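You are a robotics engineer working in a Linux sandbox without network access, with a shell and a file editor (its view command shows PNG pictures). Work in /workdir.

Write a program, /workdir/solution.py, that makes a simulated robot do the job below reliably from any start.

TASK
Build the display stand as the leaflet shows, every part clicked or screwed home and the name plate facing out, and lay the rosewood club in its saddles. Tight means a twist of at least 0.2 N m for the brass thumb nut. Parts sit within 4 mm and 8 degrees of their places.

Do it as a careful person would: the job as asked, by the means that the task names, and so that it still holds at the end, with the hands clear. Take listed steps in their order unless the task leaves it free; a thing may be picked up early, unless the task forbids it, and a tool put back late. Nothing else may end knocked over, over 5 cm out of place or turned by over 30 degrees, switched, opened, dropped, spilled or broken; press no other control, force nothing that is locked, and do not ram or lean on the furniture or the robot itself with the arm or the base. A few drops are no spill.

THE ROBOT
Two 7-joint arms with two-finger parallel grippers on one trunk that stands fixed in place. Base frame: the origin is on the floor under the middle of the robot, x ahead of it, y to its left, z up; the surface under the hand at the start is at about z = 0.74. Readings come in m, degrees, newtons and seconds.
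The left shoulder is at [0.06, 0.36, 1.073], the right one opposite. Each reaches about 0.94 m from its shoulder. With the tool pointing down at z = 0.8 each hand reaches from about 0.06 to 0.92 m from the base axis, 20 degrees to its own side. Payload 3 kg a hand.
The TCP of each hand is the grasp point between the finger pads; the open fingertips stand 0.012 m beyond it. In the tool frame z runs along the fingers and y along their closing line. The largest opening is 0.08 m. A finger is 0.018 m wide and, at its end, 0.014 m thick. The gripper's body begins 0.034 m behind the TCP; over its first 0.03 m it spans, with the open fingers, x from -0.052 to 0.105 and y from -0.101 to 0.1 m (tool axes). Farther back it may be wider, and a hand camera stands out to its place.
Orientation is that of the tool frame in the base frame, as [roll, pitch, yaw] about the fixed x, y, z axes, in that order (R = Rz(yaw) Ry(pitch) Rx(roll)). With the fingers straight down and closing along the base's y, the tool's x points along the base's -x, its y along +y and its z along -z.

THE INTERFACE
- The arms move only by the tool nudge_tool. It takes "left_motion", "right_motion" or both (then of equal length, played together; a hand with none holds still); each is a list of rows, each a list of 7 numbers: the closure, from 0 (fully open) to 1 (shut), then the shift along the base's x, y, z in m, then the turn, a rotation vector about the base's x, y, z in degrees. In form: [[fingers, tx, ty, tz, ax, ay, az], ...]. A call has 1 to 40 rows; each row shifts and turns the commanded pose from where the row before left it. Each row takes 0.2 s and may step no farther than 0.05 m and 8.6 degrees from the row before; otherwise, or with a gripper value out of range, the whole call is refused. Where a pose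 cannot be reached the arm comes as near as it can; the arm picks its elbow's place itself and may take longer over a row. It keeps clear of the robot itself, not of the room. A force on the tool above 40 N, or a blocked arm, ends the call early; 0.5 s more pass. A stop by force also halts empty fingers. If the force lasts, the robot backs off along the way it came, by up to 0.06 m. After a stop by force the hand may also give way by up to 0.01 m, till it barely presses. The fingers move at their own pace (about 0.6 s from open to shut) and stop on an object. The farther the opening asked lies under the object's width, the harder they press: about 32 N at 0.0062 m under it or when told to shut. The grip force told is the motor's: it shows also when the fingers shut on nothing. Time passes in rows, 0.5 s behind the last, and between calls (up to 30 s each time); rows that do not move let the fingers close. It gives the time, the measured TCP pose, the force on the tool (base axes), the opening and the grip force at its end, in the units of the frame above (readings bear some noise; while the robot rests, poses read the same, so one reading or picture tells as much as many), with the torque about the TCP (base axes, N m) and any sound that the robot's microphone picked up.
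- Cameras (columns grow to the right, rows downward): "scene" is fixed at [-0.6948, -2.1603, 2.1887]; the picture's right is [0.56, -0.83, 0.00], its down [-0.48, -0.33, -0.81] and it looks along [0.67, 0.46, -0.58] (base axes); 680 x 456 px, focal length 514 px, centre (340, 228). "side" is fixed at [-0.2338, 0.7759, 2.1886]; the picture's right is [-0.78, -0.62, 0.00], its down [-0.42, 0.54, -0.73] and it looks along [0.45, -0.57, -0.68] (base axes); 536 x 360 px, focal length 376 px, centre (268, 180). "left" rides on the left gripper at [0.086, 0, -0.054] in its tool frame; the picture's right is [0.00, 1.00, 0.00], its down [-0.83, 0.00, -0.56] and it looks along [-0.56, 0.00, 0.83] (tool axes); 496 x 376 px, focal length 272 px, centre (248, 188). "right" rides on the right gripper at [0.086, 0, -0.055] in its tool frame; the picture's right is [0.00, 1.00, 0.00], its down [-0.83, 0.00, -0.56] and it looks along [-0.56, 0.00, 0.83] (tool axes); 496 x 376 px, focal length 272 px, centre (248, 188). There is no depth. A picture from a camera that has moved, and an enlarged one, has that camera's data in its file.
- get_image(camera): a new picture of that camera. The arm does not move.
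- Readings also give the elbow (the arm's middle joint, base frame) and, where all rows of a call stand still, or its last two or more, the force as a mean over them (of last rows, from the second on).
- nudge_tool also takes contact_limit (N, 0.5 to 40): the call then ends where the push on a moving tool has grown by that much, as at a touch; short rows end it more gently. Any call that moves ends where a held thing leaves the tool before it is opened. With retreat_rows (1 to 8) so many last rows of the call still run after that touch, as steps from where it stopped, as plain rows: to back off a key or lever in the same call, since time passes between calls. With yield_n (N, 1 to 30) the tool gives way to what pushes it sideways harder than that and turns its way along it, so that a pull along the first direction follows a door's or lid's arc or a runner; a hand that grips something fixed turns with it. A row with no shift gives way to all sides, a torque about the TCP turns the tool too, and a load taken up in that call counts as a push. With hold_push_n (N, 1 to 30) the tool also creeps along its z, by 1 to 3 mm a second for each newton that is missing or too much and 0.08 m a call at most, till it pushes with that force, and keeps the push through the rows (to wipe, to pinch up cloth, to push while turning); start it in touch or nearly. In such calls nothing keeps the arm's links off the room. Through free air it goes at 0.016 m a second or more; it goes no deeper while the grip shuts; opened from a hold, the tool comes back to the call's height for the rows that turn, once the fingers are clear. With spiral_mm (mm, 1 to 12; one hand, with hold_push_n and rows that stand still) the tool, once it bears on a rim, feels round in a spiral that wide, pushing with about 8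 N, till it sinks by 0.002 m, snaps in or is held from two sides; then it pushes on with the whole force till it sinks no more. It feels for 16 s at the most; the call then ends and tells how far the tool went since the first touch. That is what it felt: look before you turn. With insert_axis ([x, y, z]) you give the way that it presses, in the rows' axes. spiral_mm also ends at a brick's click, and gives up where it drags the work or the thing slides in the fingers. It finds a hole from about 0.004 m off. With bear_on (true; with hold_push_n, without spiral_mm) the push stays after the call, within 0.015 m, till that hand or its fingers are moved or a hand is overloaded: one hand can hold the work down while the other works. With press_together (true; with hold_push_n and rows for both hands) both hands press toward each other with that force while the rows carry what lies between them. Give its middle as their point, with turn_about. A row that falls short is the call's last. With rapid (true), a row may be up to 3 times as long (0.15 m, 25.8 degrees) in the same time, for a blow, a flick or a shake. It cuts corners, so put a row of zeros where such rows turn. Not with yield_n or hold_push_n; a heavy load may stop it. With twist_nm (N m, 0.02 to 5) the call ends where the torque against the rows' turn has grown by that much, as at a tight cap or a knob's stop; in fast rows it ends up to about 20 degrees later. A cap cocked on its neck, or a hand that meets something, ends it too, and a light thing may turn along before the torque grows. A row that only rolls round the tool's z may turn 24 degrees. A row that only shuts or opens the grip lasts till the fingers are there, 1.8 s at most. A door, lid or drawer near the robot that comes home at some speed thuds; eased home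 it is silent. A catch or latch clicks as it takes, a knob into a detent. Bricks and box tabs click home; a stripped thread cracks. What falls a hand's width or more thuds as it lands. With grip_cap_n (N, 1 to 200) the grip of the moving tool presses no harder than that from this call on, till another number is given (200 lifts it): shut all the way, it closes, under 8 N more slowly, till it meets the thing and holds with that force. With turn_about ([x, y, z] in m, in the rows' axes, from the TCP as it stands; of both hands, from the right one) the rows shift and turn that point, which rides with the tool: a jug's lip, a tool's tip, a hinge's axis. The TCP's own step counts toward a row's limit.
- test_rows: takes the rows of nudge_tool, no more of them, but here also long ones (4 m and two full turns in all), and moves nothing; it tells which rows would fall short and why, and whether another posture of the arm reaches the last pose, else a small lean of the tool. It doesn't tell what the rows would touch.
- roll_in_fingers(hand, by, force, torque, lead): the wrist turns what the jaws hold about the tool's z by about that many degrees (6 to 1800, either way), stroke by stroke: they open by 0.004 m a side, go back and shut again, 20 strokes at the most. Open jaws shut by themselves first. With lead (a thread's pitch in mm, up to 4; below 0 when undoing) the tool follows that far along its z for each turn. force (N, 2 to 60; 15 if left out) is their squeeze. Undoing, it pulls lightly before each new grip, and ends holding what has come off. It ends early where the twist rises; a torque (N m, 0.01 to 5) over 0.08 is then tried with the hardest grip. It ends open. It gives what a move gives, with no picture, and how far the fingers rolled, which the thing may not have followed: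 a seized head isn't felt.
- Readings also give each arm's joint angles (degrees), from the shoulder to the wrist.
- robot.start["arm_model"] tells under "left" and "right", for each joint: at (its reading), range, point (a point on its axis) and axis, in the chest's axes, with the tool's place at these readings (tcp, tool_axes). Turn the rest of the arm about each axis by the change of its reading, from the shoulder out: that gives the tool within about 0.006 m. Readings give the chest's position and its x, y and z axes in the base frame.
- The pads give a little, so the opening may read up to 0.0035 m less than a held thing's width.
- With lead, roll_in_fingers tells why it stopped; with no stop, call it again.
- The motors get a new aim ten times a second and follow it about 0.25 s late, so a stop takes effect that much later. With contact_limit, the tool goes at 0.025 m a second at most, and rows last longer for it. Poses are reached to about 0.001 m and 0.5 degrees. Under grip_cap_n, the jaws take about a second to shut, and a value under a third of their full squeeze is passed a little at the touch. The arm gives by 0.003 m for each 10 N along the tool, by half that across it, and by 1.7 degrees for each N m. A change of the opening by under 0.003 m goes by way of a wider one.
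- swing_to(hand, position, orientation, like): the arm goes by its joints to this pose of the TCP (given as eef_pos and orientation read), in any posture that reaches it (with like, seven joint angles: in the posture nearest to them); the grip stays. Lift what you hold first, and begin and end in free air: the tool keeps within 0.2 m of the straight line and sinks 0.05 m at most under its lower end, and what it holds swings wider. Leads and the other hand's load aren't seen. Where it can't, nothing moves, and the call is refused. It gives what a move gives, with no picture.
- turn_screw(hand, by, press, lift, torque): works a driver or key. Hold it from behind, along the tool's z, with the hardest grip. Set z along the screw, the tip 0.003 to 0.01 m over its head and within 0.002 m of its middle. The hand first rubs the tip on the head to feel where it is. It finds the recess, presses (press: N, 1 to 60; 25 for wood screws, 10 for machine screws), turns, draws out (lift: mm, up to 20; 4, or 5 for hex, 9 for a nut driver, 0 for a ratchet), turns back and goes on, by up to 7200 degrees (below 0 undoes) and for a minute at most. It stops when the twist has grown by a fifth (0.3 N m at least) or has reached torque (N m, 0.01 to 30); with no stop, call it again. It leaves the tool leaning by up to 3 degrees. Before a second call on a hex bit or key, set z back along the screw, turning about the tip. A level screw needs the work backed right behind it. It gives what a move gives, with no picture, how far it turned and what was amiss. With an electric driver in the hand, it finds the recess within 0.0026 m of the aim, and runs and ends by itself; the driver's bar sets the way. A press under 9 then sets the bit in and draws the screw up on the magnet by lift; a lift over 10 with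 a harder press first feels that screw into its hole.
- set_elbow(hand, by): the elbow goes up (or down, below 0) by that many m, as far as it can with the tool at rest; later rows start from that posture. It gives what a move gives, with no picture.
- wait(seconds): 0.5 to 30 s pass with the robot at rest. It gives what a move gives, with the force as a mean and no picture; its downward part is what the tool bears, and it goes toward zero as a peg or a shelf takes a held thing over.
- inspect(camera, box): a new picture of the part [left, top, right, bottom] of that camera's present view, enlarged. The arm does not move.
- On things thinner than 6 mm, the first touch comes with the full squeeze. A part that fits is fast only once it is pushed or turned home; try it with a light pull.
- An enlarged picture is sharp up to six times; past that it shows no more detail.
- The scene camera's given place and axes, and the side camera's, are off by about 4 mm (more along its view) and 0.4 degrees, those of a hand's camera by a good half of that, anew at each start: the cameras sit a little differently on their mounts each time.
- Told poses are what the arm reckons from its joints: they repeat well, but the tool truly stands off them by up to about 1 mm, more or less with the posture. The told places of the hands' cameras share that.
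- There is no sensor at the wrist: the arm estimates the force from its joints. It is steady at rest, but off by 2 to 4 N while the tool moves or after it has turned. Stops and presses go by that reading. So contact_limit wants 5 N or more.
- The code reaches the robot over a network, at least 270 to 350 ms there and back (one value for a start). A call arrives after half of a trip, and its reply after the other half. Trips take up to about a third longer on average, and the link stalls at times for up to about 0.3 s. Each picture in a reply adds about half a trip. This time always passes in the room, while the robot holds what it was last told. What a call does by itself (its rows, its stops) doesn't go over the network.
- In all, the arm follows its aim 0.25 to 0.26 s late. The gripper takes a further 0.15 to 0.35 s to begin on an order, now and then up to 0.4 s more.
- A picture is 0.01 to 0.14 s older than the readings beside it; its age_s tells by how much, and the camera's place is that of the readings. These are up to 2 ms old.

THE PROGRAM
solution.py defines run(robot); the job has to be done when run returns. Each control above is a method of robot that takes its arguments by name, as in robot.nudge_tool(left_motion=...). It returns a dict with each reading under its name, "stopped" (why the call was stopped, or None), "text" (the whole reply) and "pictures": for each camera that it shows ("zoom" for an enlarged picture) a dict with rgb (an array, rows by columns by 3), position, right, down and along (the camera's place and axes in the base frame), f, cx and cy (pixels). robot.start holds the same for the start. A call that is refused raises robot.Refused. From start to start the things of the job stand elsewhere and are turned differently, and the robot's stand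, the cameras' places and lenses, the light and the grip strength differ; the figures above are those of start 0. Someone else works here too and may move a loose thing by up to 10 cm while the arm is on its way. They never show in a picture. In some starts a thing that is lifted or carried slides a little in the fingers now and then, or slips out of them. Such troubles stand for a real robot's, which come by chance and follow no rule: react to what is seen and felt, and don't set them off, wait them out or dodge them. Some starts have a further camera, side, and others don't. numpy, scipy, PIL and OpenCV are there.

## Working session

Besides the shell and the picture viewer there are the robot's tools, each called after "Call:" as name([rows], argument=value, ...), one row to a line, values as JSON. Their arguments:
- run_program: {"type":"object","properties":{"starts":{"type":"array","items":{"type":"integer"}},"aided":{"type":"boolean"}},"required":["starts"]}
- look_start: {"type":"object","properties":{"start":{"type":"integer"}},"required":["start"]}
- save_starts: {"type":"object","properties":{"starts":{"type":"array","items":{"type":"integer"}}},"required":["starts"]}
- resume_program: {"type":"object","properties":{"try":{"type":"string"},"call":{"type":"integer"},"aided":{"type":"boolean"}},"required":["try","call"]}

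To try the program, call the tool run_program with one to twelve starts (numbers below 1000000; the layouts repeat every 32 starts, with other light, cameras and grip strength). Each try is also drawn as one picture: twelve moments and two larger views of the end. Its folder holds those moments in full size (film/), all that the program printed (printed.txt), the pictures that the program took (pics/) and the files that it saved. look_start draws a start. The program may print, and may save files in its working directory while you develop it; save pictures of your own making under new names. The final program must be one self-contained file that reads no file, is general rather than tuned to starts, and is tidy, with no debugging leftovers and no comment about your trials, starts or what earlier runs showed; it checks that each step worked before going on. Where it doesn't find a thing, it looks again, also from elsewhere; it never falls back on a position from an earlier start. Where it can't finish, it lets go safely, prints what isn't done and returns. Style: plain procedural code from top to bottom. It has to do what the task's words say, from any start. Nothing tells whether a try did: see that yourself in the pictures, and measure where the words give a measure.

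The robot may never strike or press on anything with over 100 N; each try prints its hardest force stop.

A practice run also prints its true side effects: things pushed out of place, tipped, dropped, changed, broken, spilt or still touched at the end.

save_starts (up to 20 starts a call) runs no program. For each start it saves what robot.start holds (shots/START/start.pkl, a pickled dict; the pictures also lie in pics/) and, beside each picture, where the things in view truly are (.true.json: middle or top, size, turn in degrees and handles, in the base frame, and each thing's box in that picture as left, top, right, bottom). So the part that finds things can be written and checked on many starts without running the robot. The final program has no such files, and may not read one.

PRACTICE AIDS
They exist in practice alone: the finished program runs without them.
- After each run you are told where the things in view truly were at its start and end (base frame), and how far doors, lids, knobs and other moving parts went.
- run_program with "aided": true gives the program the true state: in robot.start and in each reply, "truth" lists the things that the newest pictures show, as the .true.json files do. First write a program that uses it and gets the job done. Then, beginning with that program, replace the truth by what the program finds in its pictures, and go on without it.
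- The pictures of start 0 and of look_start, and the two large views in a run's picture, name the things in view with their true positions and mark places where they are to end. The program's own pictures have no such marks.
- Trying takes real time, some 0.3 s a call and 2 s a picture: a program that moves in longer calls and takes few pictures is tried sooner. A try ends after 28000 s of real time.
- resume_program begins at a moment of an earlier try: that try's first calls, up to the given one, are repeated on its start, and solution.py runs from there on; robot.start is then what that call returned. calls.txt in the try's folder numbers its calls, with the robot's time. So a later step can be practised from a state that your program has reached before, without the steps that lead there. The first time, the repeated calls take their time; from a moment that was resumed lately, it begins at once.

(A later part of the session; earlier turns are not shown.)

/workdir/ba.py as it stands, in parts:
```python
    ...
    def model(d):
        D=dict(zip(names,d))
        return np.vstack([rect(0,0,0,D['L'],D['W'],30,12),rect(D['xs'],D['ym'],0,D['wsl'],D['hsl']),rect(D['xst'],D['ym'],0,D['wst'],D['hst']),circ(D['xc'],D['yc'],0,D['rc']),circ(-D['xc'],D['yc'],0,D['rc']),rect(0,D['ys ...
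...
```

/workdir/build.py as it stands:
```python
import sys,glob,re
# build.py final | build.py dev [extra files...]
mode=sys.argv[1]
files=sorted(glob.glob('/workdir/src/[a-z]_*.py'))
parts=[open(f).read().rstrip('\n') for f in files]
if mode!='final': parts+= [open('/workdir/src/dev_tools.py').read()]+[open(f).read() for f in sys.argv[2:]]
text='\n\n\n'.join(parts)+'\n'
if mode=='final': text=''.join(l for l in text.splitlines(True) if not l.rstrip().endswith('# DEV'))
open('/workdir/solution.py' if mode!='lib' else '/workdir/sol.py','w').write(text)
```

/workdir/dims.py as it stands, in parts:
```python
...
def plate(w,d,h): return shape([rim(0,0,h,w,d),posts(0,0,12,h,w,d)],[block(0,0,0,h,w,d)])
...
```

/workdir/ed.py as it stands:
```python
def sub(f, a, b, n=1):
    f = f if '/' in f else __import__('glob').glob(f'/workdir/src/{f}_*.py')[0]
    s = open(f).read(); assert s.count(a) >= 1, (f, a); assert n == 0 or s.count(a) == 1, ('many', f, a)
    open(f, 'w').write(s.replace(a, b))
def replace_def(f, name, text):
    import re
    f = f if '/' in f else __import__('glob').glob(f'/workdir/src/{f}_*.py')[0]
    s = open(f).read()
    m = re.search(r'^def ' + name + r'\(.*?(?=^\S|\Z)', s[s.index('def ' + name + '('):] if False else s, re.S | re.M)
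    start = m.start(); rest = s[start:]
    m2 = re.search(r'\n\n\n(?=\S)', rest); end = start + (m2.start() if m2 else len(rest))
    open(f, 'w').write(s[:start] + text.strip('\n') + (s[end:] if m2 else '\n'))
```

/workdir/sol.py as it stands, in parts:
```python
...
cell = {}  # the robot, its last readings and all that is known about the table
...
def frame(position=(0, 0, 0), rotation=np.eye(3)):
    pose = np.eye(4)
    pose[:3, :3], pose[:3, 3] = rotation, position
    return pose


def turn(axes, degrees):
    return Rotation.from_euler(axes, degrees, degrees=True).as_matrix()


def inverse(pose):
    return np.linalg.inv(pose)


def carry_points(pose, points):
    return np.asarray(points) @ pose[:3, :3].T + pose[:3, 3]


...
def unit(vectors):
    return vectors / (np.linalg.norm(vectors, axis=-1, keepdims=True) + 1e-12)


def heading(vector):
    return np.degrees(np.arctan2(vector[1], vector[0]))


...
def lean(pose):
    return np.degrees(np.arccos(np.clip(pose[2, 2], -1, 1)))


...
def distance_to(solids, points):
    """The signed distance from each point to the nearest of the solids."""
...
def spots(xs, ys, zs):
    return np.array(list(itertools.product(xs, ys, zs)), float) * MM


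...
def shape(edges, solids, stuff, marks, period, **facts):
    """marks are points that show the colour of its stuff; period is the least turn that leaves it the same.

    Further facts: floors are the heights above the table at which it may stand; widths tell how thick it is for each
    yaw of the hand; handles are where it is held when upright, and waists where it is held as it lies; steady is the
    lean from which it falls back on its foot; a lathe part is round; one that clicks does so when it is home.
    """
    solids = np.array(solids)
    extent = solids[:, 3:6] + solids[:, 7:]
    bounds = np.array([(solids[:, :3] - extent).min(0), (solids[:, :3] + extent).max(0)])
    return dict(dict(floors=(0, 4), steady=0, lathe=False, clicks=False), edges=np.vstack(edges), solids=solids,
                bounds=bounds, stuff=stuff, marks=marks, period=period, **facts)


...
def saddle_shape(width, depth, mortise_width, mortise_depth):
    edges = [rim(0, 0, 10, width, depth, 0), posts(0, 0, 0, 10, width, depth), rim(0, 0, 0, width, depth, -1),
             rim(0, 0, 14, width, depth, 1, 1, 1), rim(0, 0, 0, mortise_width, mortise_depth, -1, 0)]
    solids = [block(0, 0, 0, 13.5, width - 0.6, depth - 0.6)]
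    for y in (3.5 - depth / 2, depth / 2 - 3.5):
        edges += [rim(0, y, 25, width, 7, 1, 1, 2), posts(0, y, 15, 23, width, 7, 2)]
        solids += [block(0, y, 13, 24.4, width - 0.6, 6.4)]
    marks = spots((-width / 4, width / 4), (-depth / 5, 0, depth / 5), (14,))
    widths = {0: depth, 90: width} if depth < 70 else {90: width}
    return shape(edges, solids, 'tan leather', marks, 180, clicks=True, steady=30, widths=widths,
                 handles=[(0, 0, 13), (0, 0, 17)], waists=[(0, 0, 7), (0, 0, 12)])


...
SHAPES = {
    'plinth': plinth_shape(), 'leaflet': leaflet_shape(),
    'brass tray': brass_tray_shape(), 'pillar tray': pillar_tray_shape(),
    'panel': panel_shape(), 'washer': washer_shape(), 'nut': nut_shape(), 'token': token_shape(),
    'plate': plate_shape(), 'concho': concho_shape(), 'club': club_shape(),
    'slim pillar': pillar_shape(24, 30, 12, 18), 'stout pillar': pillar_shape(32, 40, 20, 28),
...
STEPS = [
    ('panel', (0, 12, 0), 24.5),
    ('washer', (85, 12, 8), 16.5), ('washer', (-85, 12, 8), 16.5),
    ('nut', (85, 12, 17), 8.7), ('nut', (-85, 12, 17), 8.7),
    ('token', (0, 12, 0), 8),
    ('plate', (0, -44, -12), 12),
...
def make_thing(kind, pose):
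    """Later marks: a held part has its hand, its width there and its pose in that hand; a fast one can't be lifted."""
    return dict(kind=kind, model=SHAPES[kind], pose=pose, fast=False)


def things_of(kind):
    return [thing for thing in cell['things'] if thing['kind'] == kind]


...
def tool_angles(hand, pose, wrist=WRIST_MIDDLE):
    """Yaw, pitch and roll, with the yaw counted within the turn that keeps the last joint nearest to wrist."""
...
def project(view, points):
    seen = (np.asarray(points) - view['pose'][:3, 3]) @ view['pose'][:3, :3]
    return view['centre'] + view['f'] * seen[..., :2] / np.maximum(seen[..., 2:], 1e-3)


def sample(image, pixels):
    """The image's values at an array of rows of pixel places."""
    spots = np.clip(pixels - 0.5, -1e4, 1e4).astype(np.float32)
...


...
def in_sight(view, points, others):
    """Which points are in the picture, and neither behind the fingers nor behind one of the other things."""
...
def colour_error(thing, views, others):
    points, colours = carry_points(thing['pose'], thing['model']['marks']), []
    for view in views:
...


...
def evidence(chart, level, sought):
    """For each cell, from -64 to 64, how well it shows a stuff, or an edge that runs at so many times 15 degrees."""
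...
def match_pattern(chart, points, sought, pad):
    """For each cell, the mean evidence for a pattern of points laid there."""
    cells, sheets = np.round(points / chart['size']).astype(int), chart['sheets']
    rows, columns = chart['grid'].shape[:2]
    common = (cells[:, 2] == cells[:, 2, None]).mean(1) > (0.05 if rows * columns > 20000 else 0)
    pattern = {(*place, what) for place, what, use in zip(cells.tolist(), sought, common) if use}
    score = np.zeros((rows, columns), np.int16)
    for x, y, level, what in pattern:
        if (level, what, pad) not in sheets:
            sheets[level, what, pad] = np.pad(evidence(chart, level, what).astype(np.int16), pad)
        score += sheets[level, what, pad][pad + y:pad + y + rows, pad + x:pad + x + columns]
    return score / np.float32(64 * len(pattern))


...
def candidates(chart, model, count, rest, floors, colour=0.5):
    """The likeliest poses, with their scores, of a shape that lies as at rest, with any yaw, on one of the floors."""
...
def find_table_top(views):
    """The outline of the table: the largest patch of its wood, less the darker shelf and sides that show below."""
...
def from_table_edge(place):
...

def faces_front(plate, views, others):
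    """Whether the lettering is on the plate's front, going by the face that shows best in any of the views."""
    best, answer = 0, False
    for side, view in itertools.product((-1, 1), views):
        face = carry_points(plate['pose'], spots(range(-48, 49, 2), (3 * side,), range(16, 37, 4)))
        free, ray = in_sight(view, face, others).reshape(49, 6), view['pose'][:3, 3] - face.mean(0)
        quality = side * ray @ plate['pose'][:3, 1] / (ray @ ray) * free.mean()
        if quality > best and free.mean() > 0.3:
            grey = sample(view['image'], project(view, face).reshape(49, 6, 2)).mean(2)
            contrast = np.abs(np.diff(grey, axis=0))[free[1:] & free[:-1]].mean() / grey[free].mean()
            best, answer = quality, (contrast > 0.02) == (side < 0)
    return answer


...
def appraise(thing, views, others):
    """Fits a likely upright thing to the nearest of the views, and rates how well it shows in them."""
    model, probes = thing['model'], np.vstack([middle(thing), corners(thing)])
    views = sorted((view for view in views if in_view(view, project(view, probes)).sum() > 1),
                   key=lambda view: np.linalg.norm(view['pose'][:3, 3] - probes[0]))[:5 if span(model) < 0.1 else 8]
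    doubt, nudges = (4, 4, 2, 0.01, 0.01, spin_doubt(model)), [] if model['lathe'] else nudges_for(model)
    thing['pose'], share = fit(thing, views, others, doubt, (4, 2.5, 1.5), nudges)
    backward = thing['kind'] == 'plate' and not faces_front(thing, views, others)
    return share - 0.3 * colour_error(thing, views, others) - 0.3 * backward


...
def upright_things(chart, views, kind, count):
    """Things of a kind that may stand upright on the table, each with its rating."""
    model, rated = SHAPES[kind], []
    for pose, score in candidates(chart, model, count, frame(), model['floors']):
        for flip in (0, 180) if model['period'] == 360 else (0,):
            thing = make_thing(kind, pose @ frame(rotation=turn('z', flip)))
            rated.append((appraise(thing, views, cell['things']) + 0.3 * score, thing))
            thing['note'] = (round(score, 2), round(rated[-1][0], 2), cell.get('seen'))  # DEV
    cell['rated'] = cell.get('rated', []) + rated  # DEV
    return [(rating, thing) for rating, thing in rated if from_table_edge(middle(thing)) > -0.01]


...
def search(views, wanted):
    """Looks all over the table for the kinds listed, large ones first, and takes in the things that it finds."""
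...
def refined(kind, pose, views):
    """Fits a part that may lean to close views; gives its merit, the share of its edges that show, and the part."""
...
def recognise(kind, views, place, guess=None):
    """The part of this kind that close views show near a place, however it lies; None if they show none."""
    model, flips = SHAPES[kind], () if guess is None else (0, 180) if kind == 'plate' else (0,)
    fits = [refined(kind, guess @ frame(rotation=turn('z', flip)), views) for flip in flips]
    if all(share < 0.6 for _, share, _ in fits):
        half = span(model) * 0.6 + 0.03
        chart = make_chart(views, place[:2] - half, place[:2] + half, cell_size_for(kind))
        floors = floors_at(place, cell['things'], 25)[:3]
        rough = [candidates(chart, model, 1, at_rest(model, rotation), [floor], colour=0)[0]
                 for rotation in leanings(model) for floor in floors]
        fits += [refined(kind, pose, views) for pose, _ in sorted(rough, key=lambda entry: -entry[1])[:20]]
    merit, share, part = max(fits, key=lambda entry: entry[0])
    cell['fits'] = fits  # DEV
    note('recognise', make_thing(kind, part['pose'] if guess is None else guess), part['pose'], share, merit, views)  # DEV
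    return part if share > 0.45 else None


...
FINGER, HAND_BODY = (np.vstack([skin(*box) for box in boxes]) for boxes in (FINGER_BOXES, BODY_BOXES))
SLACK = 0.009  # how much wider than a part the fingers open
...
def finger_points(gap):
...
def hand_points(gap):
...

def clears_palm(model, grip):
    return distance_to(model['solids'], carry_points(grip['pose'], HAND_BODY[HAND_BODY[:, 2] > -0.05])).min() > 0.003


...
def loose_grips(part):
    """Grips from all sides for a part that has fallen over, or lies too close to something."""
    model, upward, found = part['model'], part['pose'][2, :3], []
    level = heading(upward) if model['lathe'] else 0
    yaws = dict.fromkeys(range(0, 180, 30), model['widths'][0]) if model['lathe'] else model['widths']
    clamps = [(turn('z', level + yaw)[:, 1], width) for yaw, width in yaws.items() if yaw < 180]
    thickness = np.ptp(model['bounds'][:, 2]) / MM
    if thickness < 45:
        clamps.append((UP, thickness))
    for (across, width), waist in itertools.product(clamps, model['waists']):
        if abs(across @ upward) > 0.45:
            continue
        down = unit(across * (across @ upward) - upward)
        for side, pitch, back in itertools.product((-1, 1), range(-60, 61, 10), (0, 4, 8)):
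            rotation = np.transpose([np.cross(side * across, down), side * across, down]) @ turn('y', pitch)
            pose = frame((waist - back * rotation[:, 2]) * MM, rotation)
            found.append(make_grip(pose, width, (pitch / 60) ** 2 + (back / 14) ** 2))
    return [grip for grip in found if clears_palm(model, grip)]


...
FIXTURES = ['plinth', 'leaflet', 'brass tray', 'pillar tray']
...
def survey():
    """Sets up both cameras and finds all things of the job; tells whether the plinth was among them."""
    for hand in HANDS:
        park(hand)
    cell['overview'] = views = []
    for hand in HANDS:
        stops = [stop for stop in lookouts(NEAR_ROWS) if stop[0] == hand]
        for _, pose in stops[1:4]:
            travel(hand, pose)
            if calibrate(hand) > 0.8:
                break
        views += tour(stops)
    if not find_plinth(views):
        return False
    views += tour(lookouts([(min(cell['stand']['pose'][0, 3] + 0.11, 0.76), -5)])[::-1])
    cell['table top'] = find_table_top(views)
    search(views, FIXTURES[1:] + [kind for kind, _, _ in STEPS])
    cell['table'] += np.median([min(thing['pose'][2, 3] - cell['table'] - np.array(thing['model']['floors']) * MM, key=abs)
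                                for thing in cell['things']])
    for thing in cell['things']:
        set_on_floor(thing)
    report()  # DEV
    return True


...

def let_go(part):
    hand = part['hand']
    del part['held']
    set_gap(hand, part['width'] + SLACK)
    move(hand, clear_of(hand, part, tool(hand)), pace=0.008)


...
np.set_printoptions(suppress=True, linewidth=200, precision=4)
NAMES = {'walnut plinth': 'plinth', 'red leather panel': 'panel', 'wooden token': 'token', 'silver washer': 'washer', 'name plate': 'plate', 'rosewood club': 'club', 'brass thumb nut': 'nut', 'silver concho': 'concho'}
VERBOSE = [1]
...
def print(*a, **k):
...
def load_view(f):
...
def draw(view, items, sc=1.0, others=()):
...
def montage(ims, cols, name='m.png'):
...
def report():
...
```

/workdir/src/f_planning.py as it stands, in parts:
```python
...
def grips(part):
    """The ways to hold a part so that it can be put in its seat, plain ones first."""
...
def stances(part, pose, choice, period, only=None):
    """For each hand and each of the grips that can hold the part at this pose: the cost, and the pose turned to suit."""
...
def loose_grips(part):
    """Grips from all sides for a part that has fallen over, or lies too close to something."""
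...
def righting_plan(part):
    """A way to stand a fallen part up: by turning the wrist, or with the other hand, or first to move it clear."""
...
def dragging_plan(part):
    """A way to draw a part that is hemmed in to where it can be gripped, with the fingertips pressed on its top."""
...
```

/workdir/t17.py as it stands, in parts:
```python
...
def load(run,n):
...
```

```bash
cd /workdir && cat > t.py <<'E'
from sol import *
cell.update(table=0.74,things=[])
ims=[]
for run,ns in (('031_start153',(89,90,91)),('031_start153',(105,106,107)),('031_start139',(125,126,127))):
    for n in ns:
        v=load_view(f'runs/{run}/v{n:03d}.pkl'); ims.append(cv2.resize(v['rgb'][:,:,::-1],(496,376)))
montage(ims,3)
E
python t.py; ls -la runs/031_start131 runs/031_start133 | head -30; cat t5.py; dmesg 2>/dev/null | tail -n 5; cat /sys/fs/cgroup/memory.events 2>/dev/null
```

```text
runs/031_start131:
total 14948
drwxr-xr-x  4 agent agent    4096 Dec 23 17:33 .
drwxr-xr-x 82 agent agent    4096 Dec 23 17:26 ..
-rw-r--r--  1 agent agent    1083 Jan  1  1970 calls.txt
drwxr-xr-x  2 agent agent    4096 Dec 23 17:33 film
-rw-r--r--  1 agent agent 1606085 Jan  1  1970 film.png
drwxr-xr-x  2 agent agent    4096 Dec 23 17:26 pics
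-rw-r--r--  1 agent agent       0 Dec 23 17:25 printed.txt
-rw-r--r--  1 agent agent  110448 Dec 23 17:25 solution.py
-rw-r--r--  1 agent agent  562057 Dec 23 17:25 v001.pkl
-rw-r--r--  1 agent agent  562057 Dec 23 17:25 v002.pkl
-rw-r--r--  1 agent agent  562057 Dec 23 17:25 v003.pkl
-rw-r--r--  1 agent agent  562183 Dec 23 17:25 v004.pkl
-rw-r--r--  1 agent agent  562057 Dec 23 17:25 v005.pkl
-rw-r--r--  1 agent agent  562057 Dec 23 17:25 v006.pkl
-rw-r--r--  1 agent agent  562178 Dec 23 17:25 v007.pkl
-rw-r--r--  1 agent agent  562183 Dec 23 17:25 v008.pkl
-rw-r--r--  1 agent agent  562183 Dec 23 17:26 v009.pkl
-rw-r--r--  1 agent agent  562183 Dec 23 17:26 v010.pkl
-rw-r--r--  1 agent agent  562183 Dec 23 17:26 v011.pkl
-rw-r--r--  1 agent agent  562183 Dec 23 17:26 v012.pkl
-rw-r--r--  1 agent agent  561800 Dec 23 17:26 v013.pkl
-rw-r--r--  1 agent agent  561673 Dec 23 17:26 v014.pkl
-rw-r--r--  1 agent agent  561546 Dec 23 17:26 v015.pkl
-rw-r--r--  1 agent agent  561800 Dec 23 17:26 v016.pkl
-rw-r--r--  1 agent agent  562183 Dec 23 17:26 v017.pkl
-rw-r--r--  1 agent agent  562056 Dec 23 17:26 v018.pkl
-rw-r--r--  1 agent agent  561794 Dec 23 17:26 v019.pkl
-rw-r--r--  1 agent agent  562050 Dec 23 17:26 v020.pkl
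from t import *
cell['table']=0.74
WANT=['plinth','leaflet','brass tray','pillar tray']+[k for k,_,_ in STEPS]
rows=[]
for s in map(int,sys.argv[1:]):
    views,T=survey_views(s); cell['things']=[]; cell['phantoms']=[]; cell['rated']=[]
    t0=time.time(); cell['table top']=find_table_top(views); H=cell['table top'][:,0]; cl=[t for t in T if t['kind']=='club'][0]['pose'][:2,3]; print('  table',H.min(0)-cl,H.max(0)-cl,round(cv2.contourArea(H),2))
    F=search(views,WANT)
    bad=[]
    for t in T:
        c=[f for f in F if f['kind']==t['kind']]
        f=min(c,key=lambda f:apart(f['pose'],t['pose']),default=None)
        if f is None: bad.append((t['kind'],'MISSING',t['pose'][:3,3])); continue
        e=np.r_[(f['pose']-t['pose'])[:3,3]*1e3,wrap(heading(f['pose'][:3,0])-heading(t['pose'][:3,0]),t['model']['period'] or 1e-9)]
        rows.append((s,t['kind'],e,f['note']))
        if np.abs(e[:3]).max()>3 or abs(e[3])>3: bad.append((t['kind'],e.round(1),f['note'][:2]))
    false=[(r,th['kind'],tuple(th['pose'][:2,3].round(3).tolist())) for r,th in cell['rated'] if not any(apart(th['pose'],t['pose'])<0.015 and t['kind']==th['kind'] for t in T) and not overlaps(th,T,0.12) and from_table_edge(middle(th))>0]
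    print(s,len(T),len(F),round(time.time()-t0,1),bad,'false',[(round(r,2),k,p) for r,k,p in sorted(false,reverse=True)[:3]],flush=True)
pickle.dump(rows,open(f'rows{sys.argv[1]}.pkl','wb'))
```

View /workdir/m.png

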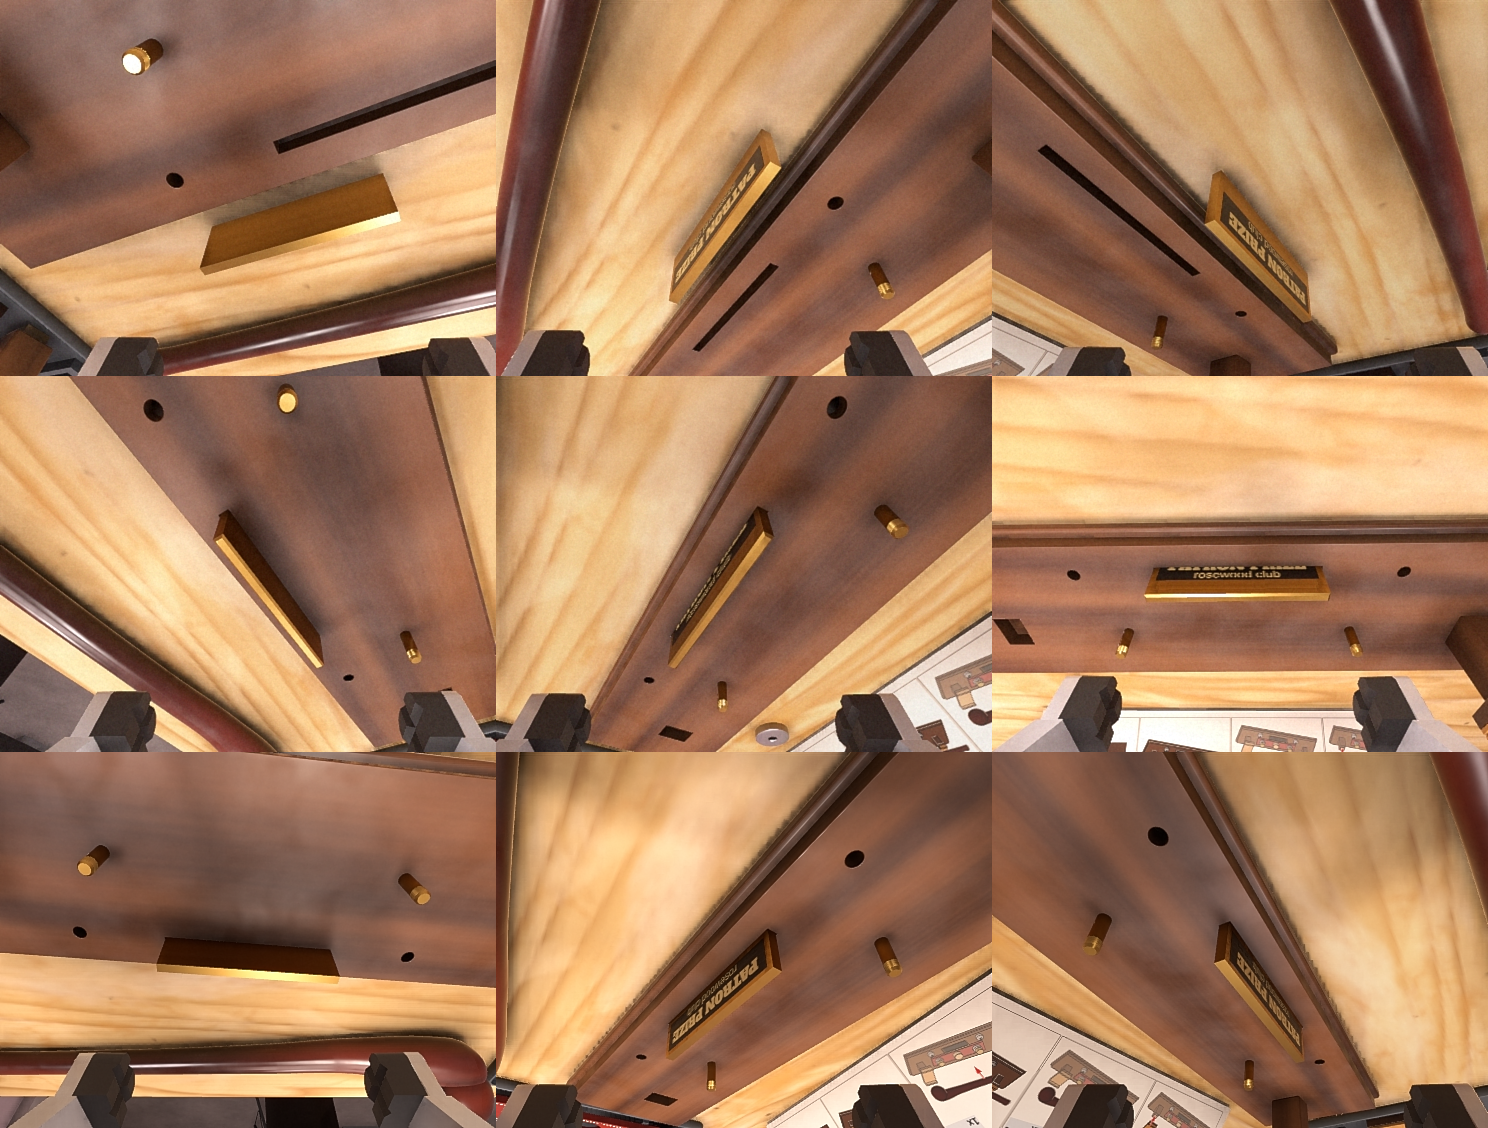

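```bash
cd /workdir && cat > t.py <<'E'
from sol import *
import glob,os
cell.update(table=0.74,things=[])
rows=[];data=[]
for f in sorted(glob.glob('runs/03[01]_start*/n*_recognise.pkl')):
    n=pickle.load(open(f,'rb'))
    if n['thing']['kind']!='plate' or n['share']<0.45: continue
    d=os.path.dirname(f); views=[load_view(f'{d}/v{k:03d}.pkl') for k in n['views']]
    T=[t for t in views[-1]['truth'] or [] if t['name']=='name plate']
    row=[]
    for v in views:
        side=np.sign((v['pose'][:3,3]-n['pose'][:3,3])@n['pose'][:3,1])
        face=carry_points(n['pose'],spots(np.arange(-55,55,0.5)*-side,(3*side,),np.arange(40,0,-0.5))).reshape(220,80,3).transpose(1,0,2)
        im=sample(v['image'],project(v,face))[:,:,::-1].clip(0,255).astype(np.uint8).copy()
        cv2.putText(im,f"{int(side)}",(0,10),0,0.4,(255,255,255)); row.append(im)
    lab=np.zeros((80,80,3),np.uint8); cv2.putText(lab,d[-3:]+' '+str(n['views'][-1]),(0,12),0,0.4,(255,255,255)); cv2.putText(lab,f"{lean(n['pose']):.0f} {T[0]['tilt'] if T else '?'}",(0,32),0,0.4,(255,255,255))
    rows.append(np.hstack([lab]+row)); data.append(f)
print(len(rows)); montage(rows,2)
E
python t.py; grep -n "def survey_views" -A12 -r *.py | head -20
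```

```text
29
```

View /workdir/m.png

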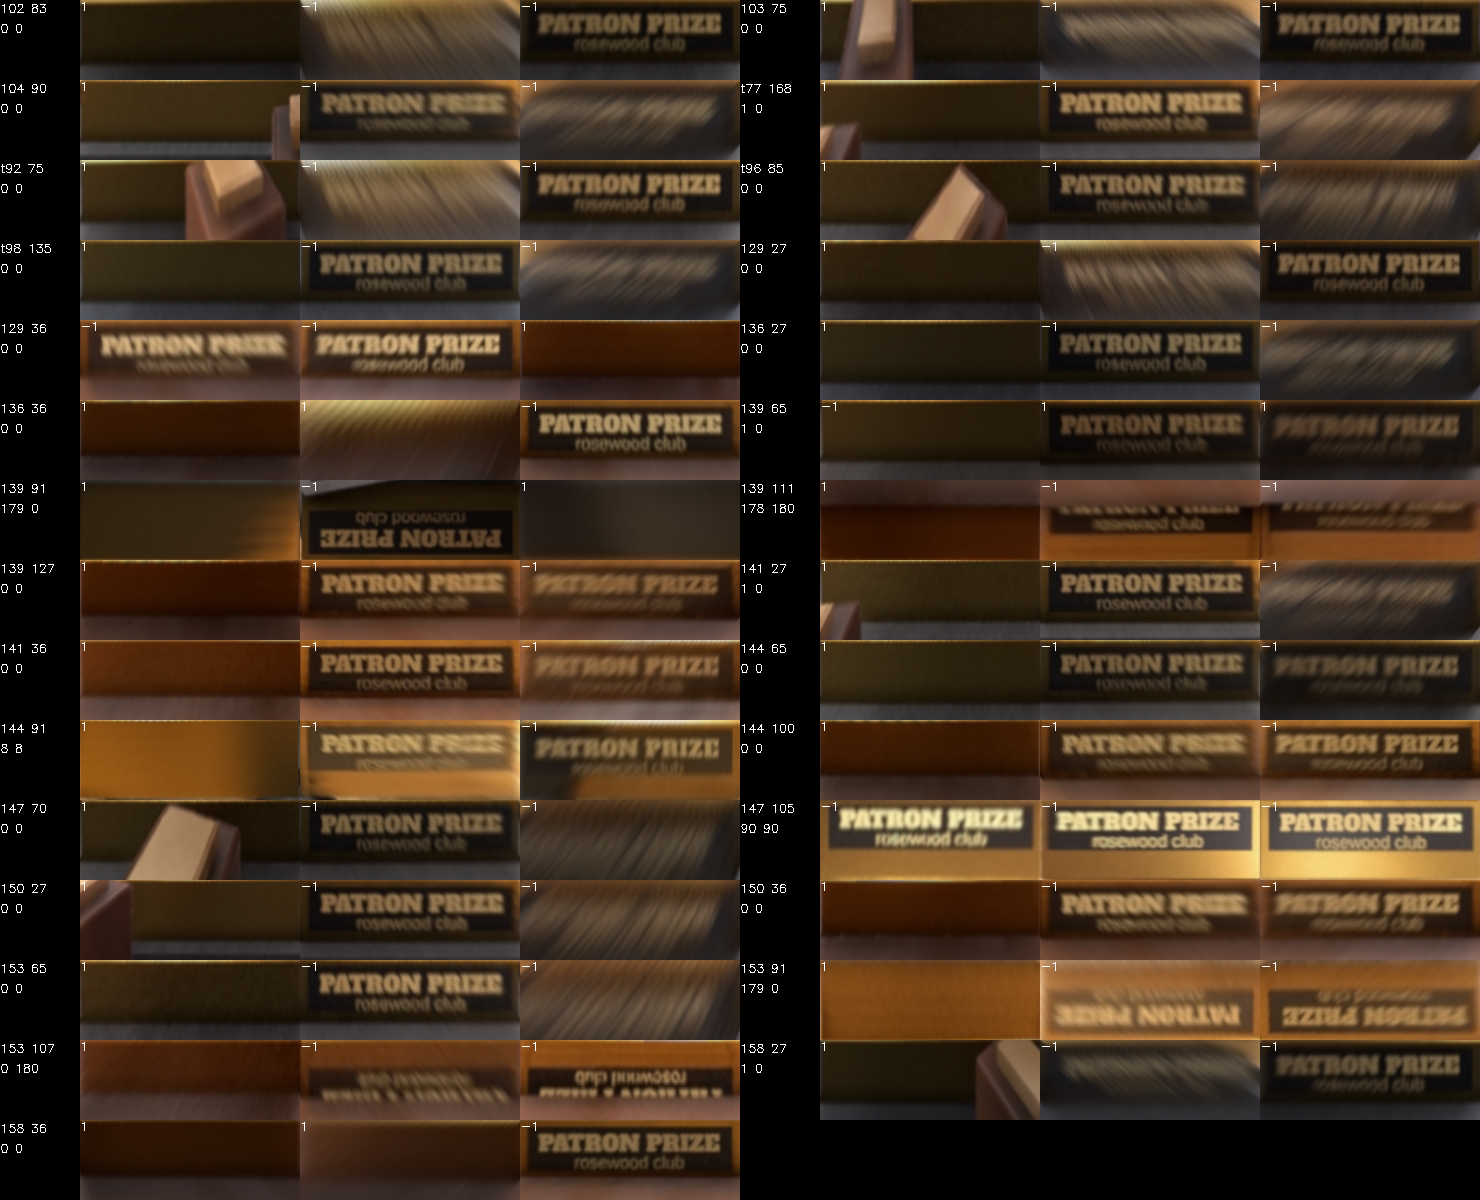

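```bash
cd /workdir && cat > e1.py <<'E'
from ed import *
replace_def('e', 'faces_front', '''
def lettering(plate, views, others):
    """How well the best view of the plate's front shows letters in their lines, and none on the strip below them."""
    heights = np.array([3, 6, 9, 18, 26, 28, 30, 32])
    face = carry_points(plate['pose'], spots(range(-44, 45, 2), (-3,), heights))
    best, score = 0, 0.02
    for view in views:
        free, ray = in_sight(view, face, others).reshape(45, 8), unit(view['pose'][:3, 3] - face.mean(0))
        quality = -ray @ plate['pose'][:3, 1] * free.mean()
        if quality > max(best, 0.05):
            grey = sample(view['image'], project(view, face).reshape(45, 8, 2)).mean(2)
            contrast, free = np.minimum(np.abs(np.diff(np.log(grey + 5), axis=0)), 0.2), free[1:] & free[:-1]
            lines, strip = (contrast[free & rows].sum() / ((free & rows).sum() + 10) for rows in (heights > 12, heights < 12))
            best, score = quality, lines - strip
    return score


def as_it_reads(plate, views):
    """Of the four poses that give the plate the same outline, the one that its lettering shows."""
    centre = frame(plate['model']['bounds'].mean(0))
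    poses = [plate['pose'] @ centre @ frame(rotation=turn('zx', angles)) @ inverse(centre)
             for angles in itertools.product((0, 180), repeat=2)]
    cell['letters'] = [round(float(lettering(dict(plate, pose=pose), views, cell['things'])), 3) for pose in poses]  # DEV
    return max(poses, key=lambda pose: lettering(dict(plate, pose=pose), views, cell['things']))
''')
sub('e', """    backward = thing['kind'] == 'plate' and not faces_front(thing, views, others)
    return share - 0.3 * colour_error(thing, views, others) - 0.3 * backward
""", """    return share - 0.3 * colour_error(thing, views, others)
""")
sub('e', """    model, flips = SHAPES[kind], () if guess is None else (0, 180) if kind == 'plate' else (0,)
    fits = [refined(kind, guess @ frame(rotation=turn('z', flip)), views) for flip in flips]
""", """    model, fits = SHAPES[kind], [] if guess is None else [refined(kind, guess, views)]
""")
sub('e', """    cell['fits'] = fits  # DEV
""", """    if kind == 'plate' and share > 0.45:
        part = refined(kind, as_it_reads(part, views), views)[2]
        print('      letters', cell['letters'])  # DEV
    cell['fits'] = fits  # DEV
""")
sub('h', """                let_go(part)
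                if lean(part['pose']) > 4 or not sighted:
""", """                let_go(part)
                if lean(part['pose']) > 4 or not sighted or part['kind'] == 'plate':
""")
E
python e1.py && python build.py lib && cat > t.py <<'E'
from sol import *
import glob,os
cell.update(table=0.74,things=[])
for f in sorted(glob.glob('runs/03[01]_start*/n*_recognise.pkl')):
    n=pickle.load(open(f,'rb'))
    if n['thing']['kind']!='plate' or n['share']<0.45: continue
    d=os.path.dirname(f); views=[load_view(f'{d}/v{k:03d}.pkl') for k in n['views']]
    T=[t for t in views[-1]['truth'] or [] if t['name']=='name plate']
    cell['things']=n['others']; p=as_it_reads(make_thing('plate',n['pose']),views)
    print(d[-3:],n['views'][-1],cell['letters'],round(lean(p)),round(heading(p[:3,0])),'truth',T[0]['tilt'],T[0]['yaw'])
E
python t.py
cat > t18.py <<'E'
from sol import *
import resource,sys,glob
def rss(tag): print(tag, resource.getrusage(resource.RUSAGE_SELF).ru_maxrss//1024,'MB',round(time.process_time(),1))
rss('import')
run=sys.argv[1]; s=pickle.load(open(sorted(glob.glob(f'runs/{run}/s*.pkl'))[0],'rb'))
cell.update(table=0.74,things=[]); views=[load_view(f) for f,_ in s['overview']]; rss('views')
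cell['table top']=find_table_top(views); rss('top')
search(views,['plinth']); rss('plinth')
search(views,FIXTURES[1:]+[k for k,_,_ in STEPS]); rss('all'); report()
E
python t18.py 031_start129
```

```text
102 83 [0.128, -0.002, 0.027, -0.008] 0 -90 truth 0 -90.0
103 75 [0.127, 0.002, 0.036, 0.004] 0 -90 truth 0 -90.0
104 90 [0.101, 0.009, 0.016, -0.028] 0 -90 truth 0 -90.0
t77 168 [0.107, 0.003, 0.015, -0.02] 1 -90 truth 0 -90.0
t92 75 [0.124, -0.001, 0.03, -0.002] 0 -90 truth 0 -90.0
t96 85 [0.139, 0.005, 0.022, -0.002] 0 -90 truth 0 -90.0
t98 135 [0.122, 0.002, 0.015, -0.013] 0 -90 truth 0 -90.0
129 27 [0.134, 0.01, 0.022, -0.033] 0 -94 truth 0 -94.0
129 36 [0.126, 0.01, 0.015, 0.002] 0 -90 truth 0 -90.0
136 27 [0.13, 0.003, 0.013, -0.022] 0 -90 truth 0 -90.0
136 36 [0.125, 0.017, 0.013, -0.001] 0 -92 truth 0 -92.0
139 65 [0.013, -0.009, 0.136, 0.002] 1 -90 truth 0 -90.0
139 91 [-0.06, 0.005, -0.006, 0.115] 1 -101 truth 0 -101.0
139 111 [0.102, 0.013, 0.01, 0.034] 178 85 truth 180 85.0
139 127 [0.115, 0.014, 0.014, -0.024] 0 -95 truth 0 -95.0
141 27 [0.143, 0.003, 0.028, -0.051] 1 -90 truth 0 -90.0
141 36 [0.138, 0.004, 0.02, -0.028] 0 -91 truth 0 -91.0
144 65 [0.14, 0.003, 0.016, -0.024] 0 -90 truth 0 -90.0
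144 91 [0.081, 0.003, -0.002, -0.003] 8 -87 truth 8 -87.0
144 100 [0.127, 0.008, 0.018, -0.022] 0 -85 truth 0 -85.0
147 70 [0.137, -0.003, 0.047, -0.025] 0 -92 truth 0 -91.0
147 105 [0.092, 0.02, 0.02, -0.051] 90 -92 truth 90 -92.0
150 27 [0.128, 0.002, 0.014, -0.029] 0 -90 truth 0 -90.0
150 36 [0.101, 0.015, 0.017, -0.006] 0 -89 truth 0 -89.0
153 65 [0.127, 0.005, 0.036, -0.011] 0 -93 truth 0 -93.0
153 91 [-0.019, -0.0, 0.001, 0.079] 1 -90 truth 0 -90.0
153 107 [0.042, 0.003, 0.029, 0.117] 180 91 truth 180 91.0
158 27 [0.121, 0.001, 0.021, 0.006] 1 -90 truth 0 -90.0
158 36 [0.131, 0.006, 0.017, -0.054] 0 -87 truth 0 -87.0
import 93 MB 0.6
views 150 MB 0.7
top 176 MB 1.4
plinth 178 MB 5.3
all 513 MB 28.4
table 0.74 top [ 0.452 -0.684] [1.224 0.568]
    plinth [718.5 -59.9 763.5] -90.2 (0.71, 0.89)
    panel [ 683.  -379.8  750.7] 0.0 (0.85, 1.05)
    club [546.6 -66.6 740.5] -90.0 (0.82, 1.03)
    leaflet [963.3 -55.7 740. ] -89.6 (0.76, 0.96)
    brass tray [ 658.  -422.   739.3] -89.9 (0.65, 0.86)
    pillar tray [656.  311.9 740. ] -93.8 (0.65, 0.7)
    plate [541.2 319.2 744.4] 85.9 (0.86, 1.08)
    large saddle [668.8 278.6 744.8] 86.2 (0.86, 1.07)
    nut [ 464.3 -483.   740.2] -0.0 (0.77, 1.06)
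    washer [ 808.4 -563.   739.6] -0.0 (0.83, 1.05)
    washer [ 824.3 -310.7  739.3] -0.0 (0.85, 1.05)
    nut [ 464.9 -233.7  740.6] -0.0 (0.74, 1.04)
    concho [ 519.1 -573.2  739.7] -0.0 (0.71, 0.98)
    token [474.6 309.9 740. ] 37.2 (0.83, 0.98)
    small saddle [654.5 444.6 740.6] 101.0 (0.69, 0.94)
    concho [ 872.8 -418.3  739.9] -0.0 (0.72, 0.94)
    slim pillar [883.8 230.4 741.1] 154.8 (0.51, 0.82)
    stout pillar [825.2 147.  740.2] 89.0 (0.61, 0.79)
```

```bash
cd /workdir && python - <<'E'
from ed import *
sub('e',"np.pad(evidence(chart, level, what).astype(np.int16), pad)","np.pad(evidence(chart, level, what).astype(np.int8), pad)")
sub('e',"""    model, rated = SHAPES[kind], []
    for pose, score in candidates(chart, model, count, frame(), model['floors']):""","""    model, rated = SHAPES[kind], []
    for pose, score in candidates(dict(chart, sheets={}), model, count, frame(), model['floors']):""")
sub('e',"for flip in (0, 180) if model['period'] == 360 else (0,):","for flip in (0, 180) if model['period'] == 360 else (0,):")
E
python build.py lib; python t18.py 031_start129 | head -5; tail -n 12 runs/031_start129/log.txt | cut -c1-200;  tail -n 8 runs/031_start147/log.txt | cut -c1-200
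cat > t.py <<'E'
from t17 import *
import glob
ims=[]
for run,sub_ in (('031_start129',(6,10,12)),('031_start147',(9,11,6))):
    n=int(sorted(glob.glob(f'runs/{run}/s[0-9]*.pkl'))[-1][-7:-4])
    cell.clear(); load(run,n); kind,foot,_=STEPS[sub_[len(cell['done'])]]; part=things_of(kind)[0]
    print(run,kind,len(stances(part,part['pose'],grips(part),part['model']['period'])),len(loose_grips(part)),len(stances(part,part['pose'],loose_grips(part),360)), righting_plan(part) is None, dragging_plan(part) is None)
    for k in sorted(glob.glob(f'runs/{run}/v*.pkl'))[-3:]:
        ims.append(cv2.resize(draw(load_view(k),[part],1.0,cell['things']),(496,376)))
montage(ims,3)
E
python t.py
```

```text
import 93 MB 0.7
views 150 MB 0.8
top 176 MB 1.4
plinth 176 MB 5.5
all 301 MB 33.7
      recognise large saddle v97 share 0.43 rating 89.33 moved [ 0. -0. -0.] [ 0.  0. -0.]
! examine large saddle [0.61  0.044] None
      recognise large saddle v100 share 0.35 rating 18.93 moved [0. 0. 0.] [0. 0. 0.]
! examine large saddle [ 0.618 -0.046] None
      recognise large saddle v103 share 0.33 rating 8.82 moved [0. 0. 0.] [-0.  0.  0.]
! examine large saddle [0.86  0.142] None
      recognise large saddle v106 share 0.75 rating 217.44 moved [-0. -0. -0.] [-0. -0.  0.]
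! examine large saddle [ 0.624 -0.002] (array([ 0.5915, -0.0033,  0.753 ]), 26)
   snapshot 278 
! FAILED large saddle
Not done: large saddle
! JUDGE ['large saddle off [-231.  -133.   -68.2] tilt 26 spin -84.0']
      recognise plate v102 share 0.21 rating -22.88 moved [0. 0. 0.] [ 0. -0. -0.]
! examine plate [ 0.3947 -0.0246] None
      recognise plate v105 share 0.66 rating 175.62 moved [ 0.  0. -0.] [ 0.  0. -0.]
! examine plate [0.458 0.154] (array([0.4561, 0.1366, 0.7422]), 90)
   snapshot 261 
! FAILED plate
Not done: plate
! JUDGE ['plate off [-138.9 -132.5  -29. ] tilt 90 spin -1.0']
031_start129 large saddle 0 70 0 True True
031_start147 plate 0 268 0 True True
```

View /workdir/m.png

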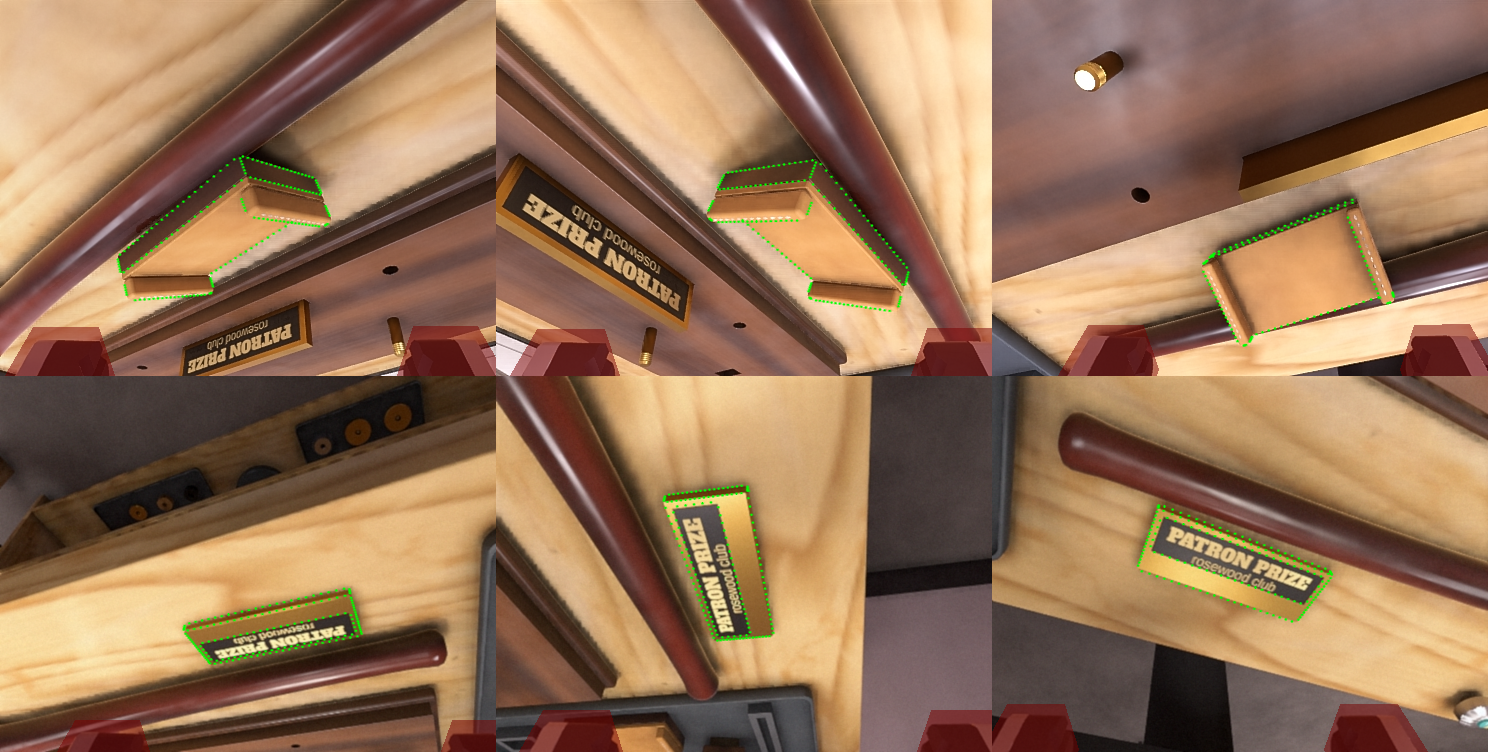

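```bash
cd /workdir && cat > e1.py <<'E'
from ed import *
sub('b', "handles=[(0, 0, 13), (0, 0, 17)], waists=[(0, 0, 7), (0, 0, 12)])", "handles=[(0, 0, 13), (0, 0, 17)], waists=[(0, 0, 7), (0, 0, 12)],\n                 cheeks=[(0, y, 20) for y in (3.5 - depth / 2, depth / 2 - 3.5)])")
sub('b', "steady=0, lathe=False, clicks=False), edges=np.vstack(edges), solids=solids,\n                bounds=bounds,", "steady=0, lathe=False, clicks=False, cheeks=[]), edges=np.vstack(edges),\n                solids=solids, bounds=bounds,")
sub('b', """yaw of the hand; handles are where it is held when upright, and waists where it is held as it lies; steady is the
    lean from which it falls back on its foot; a lathe part is round; one that clicks does so when it is home.
""", """yaw of the hand; handles are where it is held when upright, and waists and cheeks where it is held as it lies;
    steady is the lean from which it falls back on its foot; a lathe part is round; one that clicks does so when home.
""")
replace_def('f', 'clears_palm', '''
def fits_hand(model, grip):
    """Whether the shape is clear of the open fingers and of the palm."""
    points = carry_points(grip['pose'], hand_points(grip['width'] + SLACK)[:2 * len(FINGER)])
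    palm = carry_points(grip['pose'], HAND_BODY[HAND_BODY[:, 2] > -0.05])
    return distance_to(model['solids'], points).min() > 0.0005 and distance_to(model['solids'], palm).min() > 0.003
''')
sub('f', "hand_points(grip['width'] + SLACK)[:2 * len(FINGER)]", "finger_points(grip['width'] + SLACK)")
sub('f', "clears_palm", "fits_hand", 0)
sub('f', """    for (across, width), waist in itertools.product(clamps, model['waists']):
        if abs""", """    cheeks = [((np.array([0, 1.0, 0]), 7), cheek) for cheek in model['cheeks']]
    for (across, width), waist in [*itertools.product(clamps, model['waists']), *cheeks]:
        if abs""")
sub('f', "range(-60, 61, 10), (0, 4, 8)):", "range(-60, 61, 10), (0, 4, 8, 10)):")
sub('f', "(pitch / 60) ** 2 + (back / 14) ** 2))", "(pitch / 60) ** 2 + (back / 14) ** 2 + 0.3 * (waist in model['cheeks'])))")
E
python - <<'E'
import sol
print({k:len(sol.grips(dict(model=m,kind=k))) for k,m in sol.SHAPES.items() if 'widths' in m})
E
python e1.py; python build.py lib; cat > t.py <<'E'
from t17 import *
import glob
print({k:len(grips(dict(model=m,kind=k))) for k,m in SHAPES.items() if 'widths' in m})
def show(p):
    if p is None: print('   None'); return
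    print('  ',p['hand'],p['aim'],round(p['cost'],2),p['grip']['width'],p['source'][:3,3],tool_angles(p['hand'],p['source']@p['grip']['pose']).round(),p['target'][:3,3],tool_angles(p['hand'],p['target']@p['grip']['pose']).round(), round(lean(p['target'])), round(from_table_edge(p['target'][:2,3]),3))
for run,sub_ in (('031_start129',(6,10,12)),('031_start147',(9,11,6))):
    n=int(sorted(glob.glob(f'runs/{run}/s[0-9]*.pkl'))[-1][-7:-4])
    cell.clear(); load(run,n); kind,foot,_=STEPS[sub_[len(cell['done'])]]; part=things_of(kind)[0]
    t=time.time(); p=righting_plan(part); show(p)
    if p is None:
        p=dragging_plan(part); show(p); part['pose']=p['target']; show(righting_plan(part))
    print(time.time()-t)
E
python t.py
```

```text
{'panel': 18, 'washer': 11, 'nut': 11, 'token': 198, 'plate': 96, 'concho': 11, 'club': 17, 'slim pillar': 44, 'stout pillar': 44, 'small saddle': 44, 'large saddle': 14}
{'panel': 18, 'washer': 11, 'nut': 11, 'token': 198, 'plate': 96, 'concho': 11, 'club': 17, 'slim pillar': 44, 'stout pillar': 44, 'small saddle': 44, 'large saddle': 14}
   right table 0.38 0.007 [ 0.5915 -0.0033  0.753 ] [  6. -20.   0.] [ 0.62  -0.614  0.74 ] [-0.  6.  0.] 0 0.07
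0.4999985694885254
   None
   right drag 0.81 0.0 [0.4561 0.1366 0.7422] [90.  0.  0.] [0.4411 0.1106 0.7422] [90.  0.  0.] 90 0.041
   right other hand 0.26 0.04 [0.4411 0.1106 0.7422] [88. -0. -0.] [ 0.42   -0.0141  1.0266] [180.  -0. -45.] 45 0.02
27.34213876724243
```

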